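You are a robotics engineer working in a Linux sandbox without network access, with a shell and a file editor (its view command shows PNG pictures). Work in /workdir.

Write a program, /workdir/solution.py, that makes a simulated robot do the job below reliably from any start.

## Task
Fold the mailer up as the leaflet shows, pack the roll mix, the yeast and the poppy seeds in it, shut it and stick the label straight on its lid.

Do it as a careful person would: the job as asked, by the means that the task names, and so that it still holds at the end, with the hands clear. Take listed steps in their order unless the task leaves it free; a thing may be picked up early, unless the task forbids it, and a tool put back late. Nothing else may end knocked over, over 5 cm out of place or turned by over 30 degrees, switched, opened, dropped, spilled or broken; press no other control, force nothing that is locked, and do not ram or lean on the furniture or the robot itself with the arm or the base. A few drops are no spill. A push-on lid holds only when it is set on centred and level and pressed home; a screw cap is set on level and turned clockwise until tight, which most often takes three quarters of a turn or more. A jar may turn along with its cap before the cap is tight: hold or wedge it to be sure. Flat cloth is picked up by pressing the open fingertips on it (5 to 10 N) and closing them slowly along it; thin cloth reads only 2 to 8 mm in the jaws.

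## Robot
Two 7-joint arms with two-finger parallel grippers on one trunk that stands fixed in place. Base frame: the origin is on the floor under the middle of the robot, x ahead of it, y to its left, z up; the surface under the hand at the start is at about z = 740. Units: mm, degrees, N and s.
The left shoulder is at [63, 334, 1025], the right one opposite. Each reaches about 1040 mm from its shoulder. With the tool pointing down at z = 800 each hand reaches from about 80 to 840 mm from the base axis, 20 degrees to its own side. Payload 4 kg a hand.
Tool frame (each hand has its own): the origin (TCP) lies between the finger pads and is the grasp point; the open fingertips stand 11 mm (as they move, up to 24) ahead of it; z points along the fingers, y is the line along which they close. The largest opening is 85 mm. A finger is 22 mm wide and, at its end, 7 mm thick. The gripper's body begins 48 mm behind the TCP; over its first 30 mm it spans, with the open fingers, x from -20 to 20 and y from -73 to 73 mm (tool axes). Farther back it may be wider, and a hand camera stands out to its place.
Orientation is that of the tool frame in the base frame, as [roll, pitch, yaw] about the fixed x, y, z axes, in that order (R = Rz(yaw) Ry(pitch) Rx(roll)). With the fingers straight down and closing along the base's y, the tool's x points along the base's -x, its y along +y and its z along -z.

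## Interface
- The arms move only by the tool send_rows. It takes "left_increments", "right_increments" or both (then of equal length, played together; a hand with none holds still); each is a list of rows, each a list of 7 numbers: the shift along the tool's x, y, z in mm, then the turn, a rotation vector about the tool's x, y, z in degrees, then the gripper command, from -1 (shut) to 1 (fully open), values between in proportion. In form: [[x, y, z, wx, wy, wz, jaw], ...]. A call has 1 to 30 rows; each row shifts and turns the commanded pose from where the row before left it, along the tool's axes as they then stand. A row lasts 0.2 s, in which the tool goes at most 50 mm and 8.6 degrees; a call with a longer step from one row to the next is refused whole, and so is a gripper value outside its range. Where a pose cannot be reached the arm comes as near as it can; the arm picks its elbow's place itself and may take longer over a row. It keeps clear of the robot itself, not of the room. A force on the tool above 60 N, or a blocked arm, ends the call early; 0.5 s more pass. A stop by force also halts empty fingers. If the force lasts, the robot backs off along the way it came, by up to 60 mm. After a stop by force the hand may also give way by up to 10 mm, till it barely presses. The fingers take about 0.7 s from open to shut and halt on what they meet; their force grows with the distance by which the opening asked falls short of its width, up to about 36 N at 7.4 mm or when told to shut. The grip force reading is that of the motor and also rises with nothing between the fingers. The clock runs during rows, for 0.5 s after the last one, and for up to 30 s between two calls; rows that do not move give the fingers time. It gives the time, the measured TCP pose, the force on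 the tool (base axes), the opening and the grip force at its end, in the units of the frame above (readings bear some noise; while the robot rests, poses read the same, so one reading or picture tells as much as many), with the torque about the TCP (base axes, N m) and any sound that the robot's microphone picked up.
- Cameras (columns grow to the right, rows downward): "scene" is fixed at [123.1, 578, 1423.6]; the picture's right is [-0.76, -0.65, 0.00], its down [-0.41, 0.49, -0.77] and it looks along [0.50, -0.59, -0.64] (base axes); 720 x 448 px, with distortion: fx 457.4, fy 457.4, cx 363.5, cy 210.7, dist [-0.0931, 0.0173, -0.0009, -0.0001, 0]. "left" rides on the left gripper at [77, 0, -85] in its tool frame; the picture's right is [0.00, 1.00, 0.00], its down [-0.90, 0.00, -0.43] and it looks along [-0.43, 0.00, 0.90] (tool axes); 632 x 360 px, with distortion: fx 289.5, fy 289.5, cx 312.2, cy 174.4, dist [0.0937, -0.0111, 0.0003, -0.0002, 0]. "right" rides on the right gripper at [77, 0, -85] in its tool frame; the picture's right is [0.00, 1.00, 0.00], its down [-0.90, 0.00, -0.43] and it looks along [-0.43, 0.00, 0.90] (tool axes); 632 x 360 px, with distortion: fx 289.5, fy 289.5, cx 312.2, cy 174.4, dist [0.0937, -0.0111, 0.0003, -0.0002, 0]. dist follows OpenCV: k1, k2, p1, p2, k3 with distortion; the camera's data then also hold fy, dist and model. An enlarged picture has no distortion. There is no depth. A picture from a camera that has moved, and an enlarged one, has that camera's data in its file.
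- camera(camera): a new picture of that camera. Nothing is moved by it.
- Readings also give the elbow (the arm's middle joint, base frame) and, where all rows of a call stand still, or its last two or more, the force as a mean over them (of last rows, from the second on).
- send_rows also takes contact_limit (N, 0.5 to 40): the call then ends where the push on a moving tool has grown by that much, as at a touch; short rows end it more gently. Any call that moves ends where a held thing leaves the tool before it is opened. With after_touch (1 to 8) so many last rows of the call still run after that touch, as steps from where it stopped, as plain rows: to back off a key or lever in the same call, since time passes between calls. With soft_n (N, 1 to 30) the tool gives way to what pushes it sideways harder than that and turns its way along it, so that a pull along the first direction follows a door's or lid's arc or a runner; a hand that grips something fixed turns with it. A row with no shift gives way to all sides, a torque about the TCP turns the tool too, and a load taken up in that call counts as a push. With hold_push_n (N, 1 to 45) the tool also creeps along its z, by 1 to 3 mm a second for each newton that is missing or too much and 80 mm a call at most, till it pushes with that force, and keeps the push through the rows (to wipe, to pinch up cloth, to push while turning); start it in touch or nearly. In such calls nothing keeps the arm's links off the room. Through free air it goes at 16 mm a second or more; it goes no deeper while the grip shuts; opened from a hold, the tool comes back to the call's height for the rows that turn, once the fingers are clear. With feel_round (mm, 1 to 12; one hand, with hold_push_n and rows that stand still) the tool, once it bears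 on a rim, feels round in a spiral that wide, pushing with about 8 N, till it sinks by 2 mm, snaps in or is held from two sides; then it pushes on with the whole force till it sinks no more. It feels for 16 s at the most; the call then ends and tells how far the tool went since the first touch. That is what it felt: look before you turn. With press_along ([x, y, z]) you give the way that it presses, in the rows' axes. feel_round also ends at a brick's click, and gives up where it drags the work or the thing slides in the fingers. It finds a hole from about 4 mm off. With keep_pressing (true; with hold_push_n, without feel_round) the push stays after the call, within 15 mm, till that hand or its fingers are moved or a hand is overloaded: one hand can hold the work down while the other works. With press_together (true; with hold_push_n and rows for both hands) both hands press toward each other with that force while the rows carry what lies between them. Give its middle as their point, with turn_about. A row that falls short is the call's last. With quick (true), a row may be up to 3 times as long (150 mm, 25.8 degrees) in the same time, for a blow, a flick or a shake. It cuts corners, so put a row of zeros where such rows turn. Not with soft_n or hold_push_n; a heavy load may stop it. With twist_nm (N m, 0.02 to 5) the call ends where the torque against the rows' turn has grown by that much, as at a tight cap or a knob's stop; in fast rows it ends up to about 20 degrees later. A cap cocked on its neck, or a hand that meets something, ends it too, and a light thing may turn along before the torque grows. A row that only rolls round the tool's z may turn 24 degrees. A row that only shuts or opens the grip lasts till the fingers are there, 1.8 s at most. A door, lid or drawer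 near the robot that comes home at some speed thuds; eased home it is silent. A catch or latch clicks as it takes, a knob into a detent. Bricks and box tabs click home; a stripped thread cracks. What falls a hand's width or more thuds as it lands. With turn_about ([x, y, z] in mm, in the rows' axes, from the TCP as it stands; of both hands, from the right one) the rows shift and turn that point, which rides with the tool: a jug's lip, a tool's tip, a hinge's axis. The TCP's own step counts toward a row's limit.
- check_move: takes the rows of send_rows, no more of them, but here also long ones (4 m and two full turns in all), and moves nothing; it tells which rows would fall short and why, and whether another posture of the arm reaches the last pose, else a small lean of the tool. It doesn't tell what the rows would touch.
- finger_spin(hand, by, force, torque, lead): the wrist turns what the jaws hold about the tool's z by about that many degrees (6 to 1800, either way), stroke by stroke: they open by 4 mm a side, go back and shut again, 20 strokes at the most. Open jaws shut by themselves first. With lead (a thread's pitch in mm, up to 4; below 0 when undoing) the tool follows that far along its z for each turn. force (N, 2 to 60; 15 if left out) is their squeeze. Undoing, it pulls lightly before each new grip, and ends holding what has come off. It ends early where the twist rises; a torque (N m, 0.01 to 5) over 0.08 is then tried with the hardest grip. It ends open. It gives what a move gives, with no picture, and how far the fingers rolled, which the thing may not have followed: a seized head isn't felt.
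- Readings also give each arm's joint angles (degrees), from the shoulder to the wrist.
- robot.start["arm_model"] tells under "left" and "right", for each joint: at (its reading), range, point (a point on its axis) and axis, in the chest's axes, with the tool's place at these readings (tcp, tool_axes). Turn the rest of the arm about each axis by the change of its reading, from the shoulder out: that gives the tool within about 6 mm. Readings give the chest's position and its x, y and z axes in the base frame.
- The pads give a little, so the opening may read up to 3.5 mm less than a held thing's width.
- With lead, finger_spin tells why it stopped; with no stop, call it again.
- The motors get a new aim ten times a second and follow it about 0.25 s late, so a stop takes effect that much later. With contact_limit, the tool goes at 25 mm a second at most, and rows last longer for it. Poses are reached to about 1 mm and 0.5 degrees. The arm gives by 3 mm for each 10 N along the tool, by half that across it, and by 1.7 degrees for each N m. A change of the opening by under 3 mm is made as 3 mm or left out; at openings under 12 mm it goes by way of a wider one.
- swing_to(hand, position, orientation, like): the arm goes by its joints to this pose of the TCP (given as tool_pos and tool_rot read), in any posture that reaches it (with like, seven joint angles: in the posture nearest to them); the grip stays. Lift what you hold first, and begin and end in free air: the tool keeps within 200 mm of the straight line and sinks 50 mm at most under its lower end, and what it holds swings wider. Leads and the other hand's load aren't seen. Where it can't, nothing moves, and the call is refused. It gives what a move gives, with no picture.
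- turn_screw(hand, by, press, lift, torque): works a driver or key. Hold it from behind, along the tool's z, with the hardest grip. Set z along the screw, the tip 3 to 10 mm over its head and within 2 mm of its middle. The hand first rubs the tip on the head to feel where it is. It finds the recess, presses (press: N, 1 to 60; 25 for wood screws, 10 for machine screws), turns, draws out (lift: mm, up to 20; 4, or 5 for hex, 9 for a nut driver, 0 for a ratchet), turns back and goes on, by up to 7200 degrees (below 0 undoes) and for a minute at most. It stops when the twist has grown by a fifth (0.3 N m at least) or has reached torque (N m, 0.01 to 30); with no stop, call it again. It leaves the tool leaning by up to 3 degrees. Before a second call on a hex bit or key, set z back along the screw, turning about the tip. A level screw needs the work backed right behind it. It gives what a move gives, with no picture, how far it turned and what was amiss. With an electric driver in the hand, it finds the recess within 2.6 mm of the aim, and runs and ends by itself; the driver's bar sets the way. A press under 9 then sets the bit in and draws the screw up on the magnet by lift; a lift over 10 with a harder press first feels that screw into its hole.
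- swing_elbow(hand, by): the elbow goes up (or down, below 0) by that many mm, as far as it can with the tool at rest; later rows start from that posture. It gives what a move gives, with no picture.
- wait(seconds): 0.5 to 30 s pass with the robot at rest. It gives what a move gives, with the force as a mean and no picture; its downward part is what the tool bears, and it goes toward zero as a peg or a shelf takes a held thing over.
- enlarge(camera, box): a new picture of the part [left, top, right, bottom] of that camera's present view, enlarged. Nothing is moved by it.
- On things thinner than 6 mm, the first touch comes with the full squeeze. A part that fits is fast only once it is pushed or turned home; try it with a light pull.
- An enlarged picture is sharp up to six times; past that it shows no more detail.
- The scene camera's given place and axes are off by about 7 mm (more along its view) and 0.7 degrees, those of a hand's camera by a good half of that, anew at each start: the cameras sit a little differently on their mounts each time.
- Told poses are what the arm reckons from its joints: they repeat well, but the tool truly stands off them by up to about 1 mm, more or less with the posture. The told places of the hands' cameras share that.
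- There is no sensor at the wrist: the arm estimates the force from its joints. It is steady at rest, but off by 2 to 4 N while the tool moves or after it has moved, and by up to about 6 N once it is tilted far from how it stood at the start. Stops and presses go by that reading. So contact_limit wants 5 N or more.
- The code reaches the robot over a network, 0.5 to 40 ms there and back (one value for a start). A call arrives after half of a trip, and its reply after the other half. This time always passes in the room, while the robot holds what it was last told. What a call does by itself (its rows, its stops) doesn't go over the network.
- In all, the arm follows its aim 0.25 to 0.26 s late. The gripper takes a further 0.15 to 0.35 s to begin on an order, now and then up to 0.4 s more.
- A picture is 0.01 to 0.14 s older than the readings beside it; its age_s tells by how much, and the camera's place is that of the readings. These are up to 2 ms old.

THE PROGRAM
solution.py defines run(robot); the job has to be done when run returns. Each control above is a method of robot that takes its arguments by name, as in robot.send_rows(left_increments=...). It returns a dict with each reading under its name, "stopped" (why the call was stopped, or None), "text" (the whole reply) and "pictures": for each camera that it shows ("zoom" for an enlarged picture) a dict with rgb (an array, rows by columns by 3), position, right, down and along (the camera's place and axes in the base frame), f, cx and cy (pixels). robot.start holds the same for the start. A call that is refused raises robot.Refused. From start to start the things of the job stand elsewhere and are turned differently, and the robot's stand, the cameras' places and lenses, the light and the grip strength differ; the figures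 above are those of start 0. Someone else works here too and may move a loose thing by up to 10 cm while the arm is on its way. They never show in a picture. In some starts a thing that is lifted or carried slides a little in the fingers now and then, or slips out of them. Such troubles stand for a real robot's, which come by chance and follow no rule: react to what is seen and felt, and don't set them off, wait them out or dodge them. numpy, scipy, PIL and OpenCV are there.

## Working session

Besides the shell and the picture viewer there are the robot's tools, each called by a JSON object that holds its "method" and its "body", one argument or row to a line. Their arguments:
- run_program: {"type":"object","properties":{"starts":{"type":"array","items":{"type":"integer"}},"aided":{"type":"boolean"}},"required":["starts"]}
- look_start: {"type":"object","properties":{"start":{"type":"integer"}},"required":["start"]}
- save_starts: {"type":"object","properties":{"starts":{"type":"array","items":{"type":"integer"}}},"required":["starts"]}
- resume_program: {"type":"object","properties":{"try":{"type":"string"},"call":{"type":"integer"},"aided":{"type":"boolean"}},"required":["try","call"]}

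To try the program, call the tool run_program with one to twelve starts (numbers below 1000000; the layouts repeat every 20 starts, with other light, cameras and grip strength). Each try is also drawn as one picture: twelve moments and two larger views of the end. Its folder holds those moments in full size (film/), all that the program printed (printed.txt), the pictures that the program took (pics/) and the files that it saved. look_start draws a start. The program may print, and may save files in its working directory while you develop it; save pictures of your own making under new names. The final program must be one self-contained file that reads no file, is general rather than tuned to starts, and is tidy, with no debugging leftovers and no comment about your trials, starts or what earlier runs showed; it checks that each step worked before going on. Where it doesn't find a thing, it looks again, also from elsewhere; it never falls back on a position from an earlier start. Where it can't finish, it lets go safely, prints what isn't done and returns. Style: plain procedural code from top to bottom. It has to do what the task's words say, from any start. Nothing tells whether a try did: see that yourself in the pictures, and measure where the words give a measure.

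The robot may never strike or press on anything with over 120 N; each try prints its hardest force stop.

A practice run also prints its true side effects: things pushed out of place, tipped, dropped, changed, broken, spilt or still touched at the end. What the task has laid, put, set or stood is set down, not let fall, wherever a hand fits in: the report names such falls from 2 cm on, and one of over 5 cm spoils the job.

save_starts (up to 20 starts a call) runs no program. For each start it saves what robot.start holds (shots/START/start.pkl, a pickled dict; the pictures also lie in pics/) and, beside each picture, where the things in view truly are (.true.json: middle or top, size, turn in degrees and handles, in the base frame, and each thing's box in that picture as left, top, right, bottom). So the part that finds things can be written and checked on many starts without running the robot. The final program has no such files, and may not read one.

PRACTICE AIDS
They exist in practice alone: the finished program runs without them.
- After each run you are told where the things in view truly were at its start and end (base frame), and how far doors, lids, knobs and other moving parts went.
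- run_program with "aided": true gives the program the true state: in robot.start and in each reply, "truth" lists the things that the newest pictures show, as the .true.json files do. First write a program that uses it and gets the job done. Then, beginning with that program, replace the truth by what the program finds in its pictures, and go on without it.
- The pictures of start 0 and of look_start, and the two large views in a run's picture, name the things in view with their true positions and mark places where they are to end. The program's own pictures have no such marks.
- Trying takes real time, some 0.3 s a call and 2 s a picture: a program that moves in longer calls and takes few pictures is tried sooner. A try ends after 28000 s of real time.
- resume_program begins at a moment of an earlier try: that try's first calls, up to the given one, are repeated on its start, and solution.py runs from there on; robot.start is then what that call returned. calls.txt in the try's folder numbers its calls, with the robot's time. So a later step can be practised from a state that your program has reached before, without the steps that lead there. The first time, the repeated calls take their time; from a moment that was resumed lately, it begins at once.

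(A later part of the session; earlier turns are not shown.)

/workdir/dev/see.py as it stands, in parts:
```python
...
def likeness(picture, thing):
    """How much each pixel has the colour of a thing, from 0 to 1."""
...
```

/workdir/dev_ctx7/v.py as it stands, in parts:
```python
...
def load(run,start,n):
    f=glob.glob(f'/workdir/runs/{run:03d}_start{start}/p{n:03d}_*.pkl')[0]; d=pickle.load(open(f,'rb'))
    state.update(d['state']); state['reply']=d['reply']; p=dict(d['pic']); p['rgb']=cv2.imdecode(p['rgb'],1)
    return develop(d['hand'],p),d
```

```bash
cd /workdir; cat dev/see.py
```

```text
# ---------------------------------------------------------------- the shapes of things

def slab(outline, low, high):
    """The corners of a convex plate, padded to a common count."""
    outline = list(outline) + [outline[-1]] * (8 - len(outline))
    return np.array([(u, v, z) for z in (low, high) for u, v in outline], float)


def rectangle(left, right, near, far):
    return [(left, near), (right, near), (right, far), (left, far)]


def mailer_panels():
    """For each panel of the blank: the panel that it hangs on, a point of that crease, its direction, and the corners."""
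    panels = {'base': (None, (0, 0), X, rectangle(-98, 98, -59, 59)),
              'front': ('base', (0, -59), -X, rectangle(-95, 95, -116, -59)),
              'back': ('base', (0, 59), X, rectangle(-95, 95, 59, 117)),
              'lid': ('back', (0, 117), X, rectangle(-87, 87, 117, 231.7)),
              'tuck': ('lid', (0, 231.7), X, [(-82, 231.7), (82, 231.7), (82, 262), (76, 277), (61, 283), (-61, 283), (-76, 277), (-82, 262)])}
    for s, side in HANDS.items():
        for name, parent, outline in (
                ('front ear', 'front', [(95, -62), (149.5, -62), (149.5, -100), (124, -113.5), (95, -115)]),
                ('back ear', 'back', [(95, 62), (149.5, 62), (149.5, 100), (124, 113.5), (95, 115)]),
                ('wing', 'lid', [(87, 121), (103, 128), (118, 141), (129, 155), (135, 169), (135, 208), (87, 225)]),
                ('outer wall', 'base', rectangle(98, 156.4, -60, 60)),
                ('wall top', side + ' outer wall', rectangle(156.4, 163.2, -56, 56)),
                ('inner wall', side + ' wall top', [(163.2, -56), (219.3, -53), (219.3, 53), (163.2, 56)])):
            panels[f'{side} {name}'] = (parent, (outline[0][0] * s, 0), -Y * s, [(u * s, v) for u, v in outline])
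    return {name: (parent, vec(*point, 1.5), axis, slab(outline, 0, 3)) for name, (parent, point, axis, outline) in panels.items()}


PANELS = mailer_panels()
# Light things look so many pixels larger all round than they are.
GLARE = 0.5
CELL = 4.0
GRID = np.meshgrid(np.arange(60, 1060, CELL), np.arange(-800, 800, CELL), indexing='ij')


def mailer_shape(angles):
    """The corners of all panels in the mailer's frame, with the creases at these angles."""
    frames = {None: (np.eye(3), np.zeros(3))}
    for name, (parent, point, axis, _) in PANELS.items():
        axes, origin = frames[parent]
        bend = cv2.Rodrigues(axis * np.radians(angles.get(name, 0)))[0]
        frames[name] = axes @ bend, origin + axes @ (point - bend @ point)
    return np.array([PANELS[name][3] @ frames[name][0].T + frames[name][1] for name in PANELS])


def box_shape(length, width, height, foot=0):
    return slab(rectangle(-length / 2, length / 2, -width / 2, width / 2), foot, height)[None]


def placed(shape, place):
    """A shape that stands on the table at x, y and yaw."""
    x, y, yaw = place[:3]
    return shape @ np.array([[cos(yaw), sin(yaw), 0], [-sin(yaw), cos(yaw), 0], [0, 0, 1]]) + [x, y, state['table']]


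def hand_shape(s, whole):
    """Blocks that enclose a hand's fingers and knuckles and, for the whole hand, its camera and the forearm."""
    position, axes = measured(s)
    gap = max(opening(s), 0) / 2
    ahead = tip_length(2 * gap)
    blocks = [slab(rectangle(-13, 13, k * (gap - 2), k * (gap + 15)), ahead - 42, ahead + 2) for k in (1, -1)]
    blocks += [slab(rectangle(-20, 20, k * (gap - 8), k * (gap + 45)), -60, ahead - 36) for k in (1, -1)]
    if whole:
        blocks += [slab(rectangle(-50, 100, -50, 50), -175, -80), slab(rectangle(-45, 45, -65, 65), -100, -45),
                   slab(rectangle(-50, 50, -50, 50), -240, -175)]
    return np.array(blocks) @ axes.T + position


# ---------------------------------------------------------------- pictures

def in_camera(picture, points, mount=None):
    mount = state['mount'][picture['hand']] if mount is None else mount
    return ((points - picture['position']) @ picture['axes'] - mount[:3]) @ cv2.Rodrigues(np.radians(mount[3:]))[0]


def project(picture, points, mount=None):
    local = in_camera(picture, points, mount)
    return local[..., :2] / np.maximum(local[..., 2:], 8) * picture['focal'] + picture['centre']


def draw(corners, size, scale=1):
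    """The mask of convex solids whose corners are given in pixels."""
    mask = np.zeros((size[0] // scale, size[1] // scale), np.uint8)
    for solid in (((corners + 0.5) / scale - 0.5) * 8).round().astype(np.int32):
        cv2.fillConvexPoly(mask, cv2.convexHull(solid), 1, shift=3)
    return mask


def sample(image, pixels):
    pixels = pixels.astype(np.float32)
    return cv2.remap(image, pixels[..., 0], pixels[..., 1], cv2.INTER_LINEAR)


def develop(s, shot):
    """A camera's picture without the lens's distortion, with its colours apart from their brightness."""
    lens = np.array([[shot['f'], 0, shot['cx']], [0, shot.get('fy', shot['f']), shot['cy']], [0, 0, 1]])
    rgba = np.dstack([shot['rgb'], np.ones(shot['rgb'].shape[:2])]).astype(np.float32)
    rgba = cv2.undistort(rgba, lens, np.array(shot.get('dist', np.zeros(5)), float))
    red, green, blue = np.log(cv2.GaussianBlur(rgba[..., :3], (0, 0), 1.1) + 3).transpose(2, 0, 1)
    picture = dict(hand=s, position=np.array(shot['position']), axes=np.column_stack([shot['right'], shot['down'], shot['along']]),
                   focal=lens.diagonal()[:2], centre=lens[:2, 2], rgb=cv2.GaussianBlur(rgba[..., :3], (0, 0), 0.7),
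                   red=red - green, yellow=green - blue, light=green)
    hands = np.vstack([hand_shape(s, False), hand_shape(-s, True)])
    hands = hands[in_camera(picture, hands)[..., 2].max(1) > 30]
    picture['seen'] = cv2.erode(((rgba[..., 3] > 0.99) > draw(project(picture, hands), green.shape)).astype(np.float32), np.ones((5, 5)))
    return picture


def photograph(s):
    stay(0.4)
    reply = state['robot'].camera(camera=HANDS[s])
    keep(s, reply)  # DEV
    return develop(s, reply['pictures'][HANDS[s]])


def ramp(values, low, high):
    return np.clip((values - low) / (high - low), 0, 1)


def likeness(picture, thing):
    """How much each pixel has the colour of a thing, from 0 to 1."""
    if thing not in picture:
        red, yellow = (picture[tint] - card for tint, card in zip(('red', 'yellow'), state['card'][picture['hand']]))
        blue = np.where(picture['light'] < 5.35, -red - yellow, 0)
        if thing == 'card':
            like = ramp(yellow - red, -0.125, -0.035) * ramp(yellow, -0.19, -0.11) * ramp(yellow - red, 0.36, 0.28)
        elif thing == 'wood':
            light = picture['light'] - np.percentile(picture['light'], 80)
            like = (red > -0.1) & (yellow - red < -0.06) & (light < -0.1) & (light > -1.7)
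        elif thing == 'yeast':
            washed_out = ramp(yellow - red, 0.03, 0.09) * ramp(picture['red'], 0.1, 0.06) * ramp(picture['light'], 5.25, 5.35)
            like = np.maximum(ramp(yellow - red, 0.16, 0.36), washed_out)
        elif thing == 'poppy seeds':
            like = ramp(blue, 0.5, 0.7) * ramp(picture['light'], 3.6, 4)
        else:
            like = ramp(red, -0.04, -0.1) * ramp(yellow, 0.05, -0.05) * ramp(picture['light'], 4.75, 5.05) * ramp(blue, 0.8, 0.68)
            like = cv2.morphologyEx(like.astype(np.float32), cv2.MORPH_CLOSE, np.ones((7, 7)))
        picture[thing] = like.astype(np.float32)
    return picture[thing]


def agreement(pictures, thing, solids):
    """How many more pixels inside the outline of these solids have the thing's colour than lack it."""
    total = 0
    for picture in pictures:
        if thing + ' votes' not in picture:
            votes = (2 * likeness(picture, thing) - 1) * picture['seen']
            picture[thing + ' votes'] = cv2.resize(votes, (votes.shape[1] // 2, votes.shape[0] // 2), interpolation=cv2.INTER_AREA)
        mask = draw(project(picture, solids), picture['seen'].shape, 2)
        total += 4 * cv2.mean(picture[thing + ' votes'], mask)[0] * cv2.countNonZero(mask)
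    return total


def find_edges(picture, thing, corners, reach):
    """Search across a drawn outline for the thing's edge.

    Returns how each point of the outline that was matched follows from the corners, the outline's normal there,
    the edge's distance along that normal from the picture's corner, and the share of the visible outline that was matched."""
    size, flat = picture['seen'].shape, corners.reshape(-1, 2)
    mixes, normals = [], []
    for first, solid in zip(range(0, len(flat), corners.shape[1]), corners):
        hull = first + cv2.convexHull(solid.astype(np.float32), returnPoints=False)[:, 0]
        for a, b in zip(hull, np.roll(hull, -1)):
            side = flat[b] - flat[a]
            count = int(min(np.hypot(*side) / 4, 150))
            mixes += [(a, b, (k + 0.5) / count) for k in range(count)]
            normals += [unit([side[1], -side[0]]) for _ in range(min(count, 1))] * count
    mixes, normals = np.reshape(mixes, (-1, 3)), np.reshape(normals, (-1, 2))
    points = on_outline(corners, mixes)
    steps = np.arange(-reach - 3, reach + 3.1, 0.5)
    lines = points[:, None] + normals[:, None] * steps[:, None]
    free = np.zeros(0, bool) if not len(mixes) else (
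        (sample(picture['seen'], lines).min(1) > 0.99)
        & (sample(draw(corners, size), points[:, None] + normals[:, None] * vec(2, 4.5)[:, None]).max(1) == 0))
    if not free.any():
        return mixes[free], normals[free], np.zeros(0), 0
    mixes, normals, points, lines = mixes[free], normals[free], points[free], lines[free]
    like, rgb = sample(likeness(picture, thing), lines), sample(picture['rgb'], lines)
    gate = np.clip(like[:, 1:-11] + like[:, :-12] - like[:, 11:-1] - like[:, 12:], 0, 2) / 2
    strength = gate ** 2 * (np.linalg.norm(rgb[:, 5:-7] - rgb[:, 7:-5], axis=2) + 6)
    best = strength.argmax(1)[:, None]
    weight = np.maximum(strength - 0.6 * strength.max(1, keepdims=True), 0) * (abs(np.arange(strength.shape[1]) - best) <= 4) + 1e-9
    offset = weight @ steps[6:-6] / weight.sum(1) - GLARE
    good = (np.take_along_axis(gate, best, 1)[:, 0] > 0.4) & (abs(offset) < reach - 0.3)
    return mixes[good], normals[good], ((points * normals).sum(1) + offset)[good], len(good)


def on_outline(corners, mixes):
    flat, share = corners.reshape(-1, 2), mixes[:, 2:]
    return flat[mixes[:, 0].astype(int)] * (1 - share) + flat[mixes[:, 1].astype(int)] * share


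def fit(pictures, thing, outlines, guess, spread, reaches=(12, 7, 4, 3)):
    """Refine the numbers that describe a thing until its outlines, one for each picture, lie on its edges.

    Returns the numbers, their uncertainty and the share of the visible outline that was matched."""
    guess, spread = np.array(guess, float), np.array(spread, float)
    values = guess.copy()
    for reach in reaches:
        edges = [find_edges(picture, thing, corners, reach) for picture, corners in zip(pictures, outlines(values))]

        def misses(values):
            return np.concatenate([(on_outline(corners, mixes) * normals).sum(1) - distance
                                   for corners, (mixes, normals, distance, _) in zip(outlines(values), edges)])

        miss = misses(values)
        slopes = np.column_stack([(misses(values + step) - miss) * 20 for step in np.diag(spread / 20)])
        change = np.zeros(len(values))
        for _ in range(8):
            weighted = slopes.T / (1 + ((miss + slopes @ change) / (reach / 4)) ** 2) / 4
            normal = weighted @ slopes + np.eye(len(values))
            change = -np.linalg.solve(normal, weighted @ miss + (values - guess) / spread)
        values += change * spread
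    matched = (abs(miss + slopes @ change) < 1.8).sum() / max(1, sum(edge[3] for edge in edges))
    return values, spread * np.sqrt(np.linalg.inv(normal).diagonal()), matched


# ---------------------------------------------------------------- finding things

def top_view(pictures, thing, height=0):
    """How much a level plane has a thing's colour, as the mean of the pictures, and where it is seen at all."""
    points = np.dstack([*GRID, np.full(GRID[0].shape, state['table'] + height)])
    total, count = 0, 0
    for picture in pictures:
        pixels = project(picture, points)
        seen = sample(picture['seen'], pixels) > 0.99
        total, count = total + sample(likeness(picture, thing), pixels) * seen, count + seen
    return (total / np.maximum(count, 1)).astype(np.float32), count > 0


def on_grid(points):
    return (points[..., 1::-1] - [GRID[1][0, 0], GRID[0][0, 0]]) / CELL


def footprint(shape, place, margin=0):
    mask = draw(on_grid(placed(shape, place)), GRID[0].shape)
    return clearance(mask == 0) <= margin


def around(place, radius):
    return np.hypot(GRID[0] - place[0], GRID[1] - place[1]) < radius


def clearance(free):
    return np.minimum(cv2.distanceTransform(free.astype(np.uint8), cv2.DIST_L2, 5), 500) * CELL


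def locate(pictures, thing, shape, yaws, allowed=True):
    """The place where a shape's plan best covers a patch of a thing's colour, and how well it does, up to 1."""
    like, seen = top_view(pictures, thing, shape[..., 2].max())
    half = int(np.hypot(shape[..., 0], shape[..., 1]).max() / CELL) + 6
    best = (-np.inf,)
    for yaw in yaws:
        plan = draw(placed(shape, (0, 0, yaw))[..., 1::-1] / CELL + half, (2 * half + 1,) * 2).astype(np.float32)
        rim = cv2.dilate(plan, np.ones((11, 11))) - cv2.dilate(plan, np.ones((5, 5)))
        score = cv2.filter2D((like - 0.5) * seen, -1, plan / plan.sum() - rim / rim.sum(), borderType=cv2.BORDER_CONSTANT) * allowed
        best = max(best, (score.max(), GRID[0].flat[score.argmax()], GRID[1].flat[score.argmax()], yaw))
    return vec(*best[1:]), best[0]


def find(pictures, thing, shape, yaws, allowed=True):
    """The place of a rigid thing on the table, or None."""
    place, score = locate(pictures, thing, shape, yaws, allowed)
    place, doubt, matched = fit(pictures, thing, lambda values: [project(picture, placed(shape, values)) for picture in pictures],
                                place, [8, 8, 10], (14, 8, 5, 3))
    found_note(thing, place, score, matched, doubt)  # DEV
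    return place if score > 0.5 and matched > 0.25 and score + matched > 1.05 and doubt[:2].max() < 3 else None


def guess_tint(pictures):
    """How a camera shows card, going by the table's wood, which fills most of its pictures and is a little redder."""
    red, yellow, light = (np.concatenate([picture[key][picture['seen'] > 0] for picture in pictures]) for key in ('red', 'yellow', 'light'))
    warm = (red > 0.08) & (red + yellow > 0.3)
    low, high = np.percentile(light[warm], [15, 45])
    wood = warm & (light > low) & (light < high)
    return vec(np.median(red[wood]) - 0.07, np.median(yellow[wood]) + 0.07)


def calibrate(pictures):
    """Find the flat blank in views from several sides, and by it how each camera truly sits and how it shows card."""
    state['card'] = {s: guess_tint([picture for picture in pictures if picture['hand'] == s]) for s in HANDS}
    blank = mailer_shape({})
    place, _ = locate(pictures, 'card', blank, range(-180, 180, 4))
    tints = {s: [] for s in HANDS}
    for picture in pictures:
        inside = draw(project(picture, placed(blank, place)), picture['seen'].shape) * picture['seen'] > 0
        tints[picture['hand']] += list(zip(picture['red'][inside], picture['yellow'][inside]))
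        del picture['card']
    state['card'].update({s: np.median(tints[s], 0) for s in HANDS if len(tints[s]) > 2000})

    def outlines(values):
        mounts = {1: values[3:9], -1: values[9:]}
        return [project(picture, placed(blank, values), mounts[picture['hand']]) for picture in pictures]

    values, _, matched = fit(pictures, 'card', outlines, [*place] + [0] * 12,
                             [20, 20, 6] + [3, 3, 4, 0.4, 0.4, 0.4] * 2, (14, 10, 7, 4, 3, 3))
    note(f'calibrate {values} {matched:.2f}')  # DEV
    check(matched > 0.7, 'the blank is not found')
    state['mount'] = {1: values[3:9], -1: values[9:]}
    set_mailer(*values[:3])


def expect(spread, angles):
    """Note at about what angles creases now stand; the next looks measure those that have a spread."""
    state['creases'].update({name: (angle, spread) for name, angle in angles.items()})


def angle_of(crease):
    return state['creases'].get(crease, (0, 0))[0]


def present_shape():
    return mailer_shape({name: angle_of(name) for name in state['creases']})


def match_mailer(pictures, widely):
    """Fit the mailer's place and its creases' angles to the pictures."""
    angles = {name: angle for name, (angle, _) in state['creases'].items()}
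    loose = [name for name, (_, spread) in state['creases'].items() if spread]
    guess = vec(*mailer_pose(), *[angles[name] for name in loose])
    held = state['hold'] is not None
    spread = vec(*((3, 3, 1.5) if held else (8, 8, 3)), *[state['creases'][name][1] for name in loose])

    def solids(values):
        return placed(mailer_shape({**angles, **dict(zip(loose, values[3:]))}), values)

    if widely and not held:
        shape, shifts = present_shape(), range(-140, 141, 20)
        guess[:3] = max((guess[:3] + [x, y, yaw] for x in shifts for y in shifts for yaw in range(-30, 31, 15)),
                        key=lambda place: agreement(pictures, 'card', placed(shape, place)))
    values = guess
    for scale in (2, 1, 0.5):
        for step in np.diag(spread * scale)[3 * held:]:
            values = max((values + step * k for k in (0, 1, -1, 2, -2)),
                         key=lambda v: agreement(pictures, 'card', solids(v)) - 15 * (((v - guess) / spread) ** 2).sum())
    values, doubt, matched = fit(pictures, 'card', lambda v: [project(picture, solids(v)) for picture in pictures], values, spread, (8, 5, 3, 3))
    state['fit'] = (values, doubt, matched, loose)  # DEV
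    if matched < 0.6 or doubt[:2].max() > 2.5:
        return False
    set_mailer(*values[:3])
    state['creases'].update({name: (angle, min(before, 3 + 2 * after))
                             for name, angle, before, after in zip(loose, values[3:], spread[3:], doubt[3:])})
    return True


def look(*hands):
    pictures = [photograph(s) for s in hands]
    before = snapshot()  # DEV
    return compare(before, match_mailer(pictures, False) or match_mailer(pictures, True))  # DEV
    return match_mailer(pictures, False) or match_mailer(pictures, True)


def view(s):
    """Look at the mailer from above the hand's side of it, and from elsewhere if need be."""
    axes = upright(state['aim'][s][1])
    for u, v, z in ((150, 0, 265), (200, -70, 330), (170, 70, 330)):
        hover(s, (to_world([u * s, v, z]), axes))
        if look(s):
            return
    raise Failed('the mailer is not seen')


def look_down(s, place):
    """A picture from nearly straight over a place on the table."""
    axes = upright(state['aim'][s][1])
    rise(130, s)
    hover(s, (vec(*state['aim'][s][0][:2], state['table'] + 275), axes), in_reach(s, (vec(*place[:2], state['table'] + 290), axes)))
    return photograph(s)


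def turn_hand(s, width, *poses):
    """Turn a hand at its parking place toward the work to come."""
    state['jaw'][s] = float(width)
    park(s)
    swing(s, park_pose(s, poses[0][1]), *poses)


def hover(s, *poses):
    """Go through free air; where the joints come to their ends on the way, turn the hand round first."""
    try:
        move(s, *poses)
    except OutOfReach:
        turn_hand(s, state['jaw'][s], poses[-1])
        move(s, poses[-1])


def prepare(s, width, *poses):
    turn_hand(s, width, *poses)
    view(s)
```

```bash
cd /workdir; ls runs/063_start135 | head -150 | tr '\n' ' '; ls runs/063_start135/pics | wc -l; cat dev/v.py dev/devtools.py; grep -n "between" runs/06[03]_*/log.txt | grep -v start135 | awk '{print $NF}' | sort | uniq -c
```

```text
calls.txt ck_00.pkl ck_01.pkl ck_02.pkl ck_03.pkl ck_04.pkl ck_05.pkl ck_06.pkl ck_07.pkl ck_08.pkl ck_09.pkl ck_10.pkl film film.png log.txt p001_00survey.pkl p002_00survey.pkl p003_00survey.pkl p004_00survey.pkl p005_00survey.pkl p006_00survey.pkl p007_01place_blank.pkl p008_01place_blank.pkl p009_01place_blank.pkl p010_01place_blank.pkl p011_01place_blank.pkl p012_01place_blank.pkl p013_01place_blank.pkl p014_01place_blank.pkl p015_01place_blank.pkl p016_01place_blank.pkl p017_01place_blank.pkl p018_01place_blank.pkl p019_02break_creases.pkl p020_02break_creases.pkl p021_02break_creases.pkl p022_03fold_back_wall.pkl p023_03fold_back_wall.pkl p024_04fold_front_wall.pkl p025_04fold_front_wall.pkl p026_05fold_ears.pkl p027_05fold_ears.pkl p028_06fold_ears.pkl p029_06fold_ears.pkl p030_06fold_ears.pkl p031_07fold_side.pkl p032_08make_room_on_left.pkl p033_08make_room_on_left.pkl p034_08make_room_on_left.pkl p035_09fold_side.pkl p036_09fold_side.pkl p037_10pack.pkl p038_10pack.pkl p039_10pack.pkl p040_10pack.pkl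 p041_10pack.pkl p042_10pack.pkl p043_10pack.pkl p044_10pack.pkl p045_10pack.pkl p046_10pack.pkl p047_10pack.pkl p048_10pack.pkl p049_10pack.pkl p050_10pack.pkl p051_10pack.pkl p052_10pack.pkl p053_10pack.pkl p054_10pack.pkl p055_10pack.pkl p056_10pack.pkl p057_10pack.pkl p058_10pack.pkl p059_10pack.pkl p060_10pack.pkl p061_10pack.pkl p062_10pack.pkl p063_10pack.pkl p064_10pack.pkl p065_10pack.pkl p066_10pack.pkl p067_10pack.pkl p068_10pack.pkl p069_10pack.pkl p070_10pack.pkl p071_10pack.pkl p072_10pack.pkl p073_10pack.pkl p074_10pack.pkl p075_10pack.pkl p076_10pack.pkl p077_10pack.pkl p078_10pack.pkl p079_10pack.pkl p080_10pack.pkl p081_10pack.pkl p082_10pack.pkl p083_10pack.pkl p084_10pack.pkl p085_10pack.pkl p086_10pack.pkl p087_10pack.pkl p088_10pack.pkl p089_10pack.pkl p090_10pack.pkl p091_10pack.pkl p092_10pack.pkl p093_10pack.pkl p094_10pack.pkl p095_10pack.pkl p096_10pack.pkl p097_10pack.pkl p098_10pack.pkl p099_10pack.pkl p100_10pack.pkl p101_10pack.pkl p102_10pack.pkl p103_10pack.pkl p104_10pack.pkl p105_10pack.pkl p106_10pack.pkl p107_10pack.pkl p108_10pack.pkl p109_10pack.pkl p110_10pack.pkl p111_10pack.pkl p112_10pack.pkl p113_10pack.pkl p114_10pack.pkl p115_10pack.pkl p116_10pack.pkl p117_10pack.pkl p118_10pack.pkl p119_10pack.pkl p120_10pack.pkl p121_10pack.pkl p122_10pack.pkl p123_10pack.pkl p124_10pack.pkl p125_10pack.pkl p126_10pack.pkl p127_10pack.pkl p128_10pack.pkl p129_10pack.pkl p130_10pack.pkl p131_10pack.pkl p132_10pack.pkl p133_10pack.pkl p134_10pack.pkl p135_10pack.pkl 370
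exec(open('/workdir/dev/offline.py').read())
for f in 'place fold pack shut label'.split(): exec(open(f'/workdir/dev/{f}.py').read())
def note(*a): print(*a)
def load(run,start,n):
    f=glob.glob(f'/workdir/runs/{run:03d}_start{start}/p{n:03d}_*.pkl')[0]; d=pickle.load(open(f,'rb'))
    state.update(d['state']); state['reply']=d['reply']; p=dict(d['pic']); p['rgb']=cv2.imdecode(p['rgb'],1)
    return develop(d['hand'],p),d


# ---------------------------------------------------------------- DEV
import time as _time, pickle as _pickle, base64 as _b64, copy as _copy, traceback as _tb
np.set_printoptions(suppress=True, linewidth=250, precision=1)
_D = {'n': 0, 'T': {}, 'poses': [], 'step': '', 'last': []}
OVERRIDE = False
def push(s): return -state['frame'].T @ force(s)
def note(*a):
    with open('log.txt', 'a') as f: print(round(state['reply']['time']), *a, file=f)
def trace(r, tracks, extra=None):
    rem = [l[:170] for l in r['text'].split('\n') if not l.startswith(('time', 'left_', 'right_', 'chest', 'left joints', 'right joints', 'stops so far'))]
    if extra: rem.append(extra)
    with open('trace.txt', 'a') as f:
        i = lambda v: ','.join(f'{x + 0.01:.0f}' for x in v)
        print(f"{r['time']:.1f}", _D['step'][:8], len(next(iter(tracks.values()))) if tracks else 'sw', *[f"{n[0].upper()} p {i(r[n + '_tool_pos'])} f {i(r[n + '_wrist_force'])} e {i(r[n + '_elbow'])} q {i(r[n + '_joint angles'])} |" for n in ('right', 'left')], 'STOP' * bool(r['stopped']), file=f)
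    if rem: note('  !', [x.replace('the held thing left the tool; the commanded pose is now the measured one', 'LEFT')[:130] for x in rem])
    if tracks and 'origin' in state: _D['poses'].append((_D['step'], mailer_pose(), dict(state['jaw']), tracks))
def truth(*cams):
    T = {}
    for c in cams or ('scene',):
        T.update({t['name']: t for t in state['robot'].camera(camera=c).get('truth', [])})
    return T
def short(n): return ''.join(w[0] for w in n.split()).upper().replace('M', '', 1)
def _angles(T):
    last = state.setdefault('true angles', {}); out = []
    for n, t in sorted(T.items()):
        if 'now' in t and abs(t['now'] - last.get(n, 0)) > 0.9: out.append(f"{short(n)}={t['now']:.0f}"); last[n] = t['now']
    return ' '.join(out)
def snapshot(): return _copy.deepcopy({k: v for k, v in state.items() if k not in ('robot', 'reply', 'room', 'bare')})
def keep(s, r):
    _D['n'] += 1; _D['T'] = {t['name']: t for t in r.get('truth', [])}; _D['last'].append(_D['n'])
    p = dict(r['pictures'][HANDS[s]]); p['rgb'] = cv2.imencode('.png', p['rgb'])[1]
    _pickle.dump(dict(hand=s, pic=p, truth=_D['T'], reply={k: v for k, v in state['reply'].items() if k != 'pictures' and k != 'truth'}, state=snapshot(), step=_D['step']), open(f"p{_D['n']:03d}_{_D['step']}.pkl", 'wb'))
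TRUE = {'front': 'front wall', 'back': 'back wall', 'tuck': 'tuck flap', 'left wing': 'left lid wing', 'right wing': 'right lid wing'}
def compare(before, found):
    values, doubt, matched, loose = state['fit']; T = _D['T']
    if 'mailer' not in T:
        note(f"look p{_D['n']} {found} m={matched:.2f} {values[:3]}", ' '.join(f"{short('m ' + n)}={v:.0f}~{d:.0f}" for n, v, d in zip(loose, values[3:], doubt[3:]))); return found
    m = T['mailer']; true = vec(*m['centre'][:2], m['yaw']); e = values[:3] - true; e[2] = wrap(e[2]); out = []
    for n, v, d in zip(loose, values[3:], doubt[3:]):
        t = T.get('mailer ' + TRUE.get(n, n), {}).get('now')
        if t is None or abs(t) > 2 or abs(v) > 3: out.append(f"{short('m ' + n)}={v:.0f}~{d:.0f}/{'?' if t is None else round(t)}")
        if t is not None and abs(t - v) > 8: out[-1] += '!'
    bad = not found or np.hypot(*e[:2]) > 4 or abs(e[2]) > 2
    note(f"look p{_D['n']} {'BAD ' if bad else ''}m={matched:.2f} at {true} err {e}", *out)
    if bad and OVERRIDE: set_mailer(*true); return True
    return found
def found_note(thing, place, score, matched, doubt):
    t = _D['T'].get(thing); e = ''
    if t: e = f"err {place[:2] - t['centre'][:2]} {wrap(place[2] - t['yaw'], 180):.0f} z{t['centre'][2] - 740:.0f} tilt {t['tilt']}"
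    note(f"find p{_D['n']} {thing} {place} s={score:.2f} m={matched:.2f} d={doubt[:2].max():.1f}", e)
def log(tag, *cams, snap=False):
    T = truth(*cams) if 'truth' in state['reply'] or state.get('aided') else {}
    i = lambda v: ','.join(f'{x + 0.01:.0f}' for x in v); m = T.get('mailer')
    note(tag, 'R', i(tip(1, state['jaw'][1])), 'f', i(push(1)), 'L', i(tip(-1, state['jaw'][-1])), 'f', i(push(-1)), '|', _angles(T), '|',
         *((i(to_mailer(np.array(m['centre']))), round(wrap(m['yaw'] - mailer_pose()[2])), m['tilt']) if m else ()))
    if snap: shot(tag)
    return T
def where(tag, name, *cams):
    t = truth(*cams).get(name) if state.get('aided') else None
    if t: note(tag, name, 'true', t['centre'], t['yaw'], 'in mailer', to_mailer(np.array(t['centre'])), round(wrap(t['yaw'] - mailer_pose()[2], 180)), 'tilt', t['tilt'])
def shot(tag, size=230, point=(0, 20, 60)):
    from PIL import Image
    p = state['scene']; d = to_world(point) - p['position']; z = d @ p['along']
    x, y, w = p['cx'] + p['f'] * (d @ p['right']) / z, p['cy'] + p['f'] * (d @ p['down']) / z, p['f'] * size / z
    x, y = np.clip(x, w, 720 - w), np.clip(y, w * .625, 448 - w * .625)
    r = state['robot'].enlarge(camera='scene', box=[int(x - w), int(y - w * .625), int(x + w), int(y + w * .625)])
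    state['n'] = state.get('n', 0) + 1
    Image.fromarray(r['pictures']['zoom']['rgb']).save(f"s{state['n']:02d}_{tag.split()[0]}.png")
class Counted:
    def __init__(s, robot, n): s.r, s.n, s.start, s.Refused = robot, n, robot.start, robot.Refused
    def __getattr__(s, k):
        def f(**kw):
            s.n += 1
            return getattr(s.r, k)(**kw)
        return f
def skip_step(index, step, arguments):
    name = f"{index:02d}{step.__name__}"
    if RESUME:
        import zlib
        first, n, saved = _pickle.loads(zlib.decompress(_b64.b64decode(RESUME)))
        if index < first: return True
        if index == first: state.update(saved); state['robot'] = Counted(state['robot'], n); _D['n'] = 500
    elif index == 0:
        start = state['robot'].start; state['robot'] = Counted(state['robot'], 0); state['aided'] = 'truth' in start
        state['scene'] = {k: v for k, v in start['pictures']['scene'].items() if k != 'rgb'}
    _pickle.dump(_D['poses'], open('poses.pkl', 'wb'))
    if STOP and index > int(STOP): return True
    _pickle.dump((index, state['robot'].n, {k: v for k, v in state.items() if k not in ('robot', 'reply')}), open(f'ck_{index:02d}.pkl', 'wb'))
    _D['step'] = name; note('==', name, *arguments)
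def failed_note():
    note('FAILED', [l.strip() for l in _tb.format_exc().splitlines() if l.startswith('  File') or 'Failed' in l or 'Refused' in l][-5:])
    if 'origin' in state: log('failed', 'scene', 'left', 'right', snap=True)
      4 -3
      3 -48
     46 0
      5 3
```

```bash
cd /workdir; grep -n "" runs/063_start135/log.txt | sed -n '/== 08/,/between/p' | head -40; cat > /tmp/t1.py <<'E'
exec(open('/workdir/dev/v.py').read())
def found_note(*a): print(a)
ims=[]
for n in (38,39,40,41,42,43):
    p,d=load(63,135,n)
    im=p['rgb'].astype(np.uint8).copy()
    l=(likeness(p,'roll mix')*p['seen']*255).astype(np.uint8)
    ims.append(np.hstack([im,np.dstack([l]*3)]))
from PIL import Image
Image.fromarray(np.vstack(ims[1:5])).save('/tmp/a.png')
E
python3 /tmp/t1.py
```

```text
74:529 == 08make_room_on_left
75:539 find p32 roll mix [514.2 408.2  74. ] s=0.90 m=1.00 d=0.8 err [-0.8  0.2] 0 z16 tilt 0
76:543 find p33 yeast [461.  331.4 -31.3] s=0.94 m=0.72 d=0.9 err [0.  1.4] -0 z10 tilt 0
77:546 find p34 poppy seeds [360.8 331.2 -59.1] s=0.92 m=0.61 d=1.0 err [-0.2  2.2] -3 z10 tilt 0
78:546 == 09fold_side -1
79:568 look p35 m=0.93 at [461.  23. -93.] err [ 1.7 -0.6  0.3] F=88~1/88 B=89~0/88
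80:596 look p36 m=0.82 at [463.  23. -92.] err [-0.7  0.2  0.1] F=88~2/88 B=89~0/88
81:602 preload 10 short -0.0 [16.3  0.8 -2.2]
82:605 flap R 46,0,5 f -11,4,-34 L -139,-1,54 f 4,2,-5 | LIW=61 LWT=10 | 0,1,1 0 0
83:612 second R 46,-0,6 f -3,4,-33 L -154,-1,35 f 3,1,0 | LIW=56 LOW=2 | 0,1,1 0 0
84:617 pinched 2.9 R 46,-0,6 f -3,3,-32 L -162,-1,30 f 5,3,0 | LIW=73 LOW=6 LWT=11 | 0,1,1 0 0
85:618 draw 12 0.7 [ 3.1 -0.7  3.5] [ -3.1   3.5 -32.3]
86:618 draw 22 0.2 [ 1.3 -1.2  6.1] [ -3.4   3.6 -33. ]
87:619 draw 32 -0.5 [-0.6  0.2  3.9] [ -2.6   2.9 -31.7]
88:620 draw 42 -1.1 [-0.7 -0.1  5.1] [ -2.7   3.  -32.5]
89:621 draw 52 -1.7 [-0.3  1.2  4.5] [ -2.8   3.  -32.2]
90:621 draw 62 -2.1 [ 2.3 -0.7  4.1] [ -2.9   2.9 -32.3]
91:622 draw 72 -2.4 [ 1.8 -1.6  3. ] [ -2.8   2.9 -32.4]
92:623 draw 82 -2.5 [ 2.7 -0.9  2.1] [ -2.8   2.9 -32.4]
93:623 draw 92 -2.6 [ 6.4  0.5 -0.6] [ -2.9   2.8 -32.3]
94:634 raised R 46,-0,6 f -3,3,-32 L -98,-1,159 f 0,0,1 | LIW=24 TF=1 | 0,1,1 0 0
95:640 roll R 46,-0,6 f -3,3,-33 L -80,-0,54 f 0,-0,-1 | LFE=90 LIW=94 LOW=90 LWT=13 | 0,1,1 0 0
96:644 gap 18.5 R 46,-0,6 f -3,3,-32 L -90,0,29 f -6,1,-6 | LIW=136 LWT=24 RBE=90 | 0,1,1 0 0
97:647   ! ['stopped in row 7 (left hand): LEFT']
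98:651   ! ['stopped in row 6 (left hand): LEFT']
99:658   ! ['heard: click, click', 'stopped in row 2 (left hand): LEFT']
100:660 down 9 -2 9.6 R 46,1,6 f -3,3,-38 L -96,31,12 f 5,4,-33 | BW=89 FW=89 LIW=99 LWT=81 L=0 | 0,2,1 -1 0
101:663 up R 46,1,6 f -3,3,-38 L -96,-1,110 f -0,2,0 | LIW=97 LWT=82 | 0,2,1 -1 0
102:663 == 10pack roll mix
103:672 look p37 BAD m=0.86 at [464.  23. -93.] err [ 3.1  0.5 -0.7] F=91~4/89 B=89~1/89
104:675 look p38 m=0.91 at [464.  23. -93.] err [ 0.1 -0.3  0.6] F=91~1/89 B=89~0/89
105:681 find p39 roll mix [514.  407.9  73.9] s=0.93 m=1.00 d=0.6 err [-1.  -0.1] -0 z16 tilt 0
106:690 find p40 roll mix [514.6 406.   73.8] s=0.89 m=0.72 d=0.5 err [-0.4 -2. ] -0 z16 tilt 0
107:695 between -18
```

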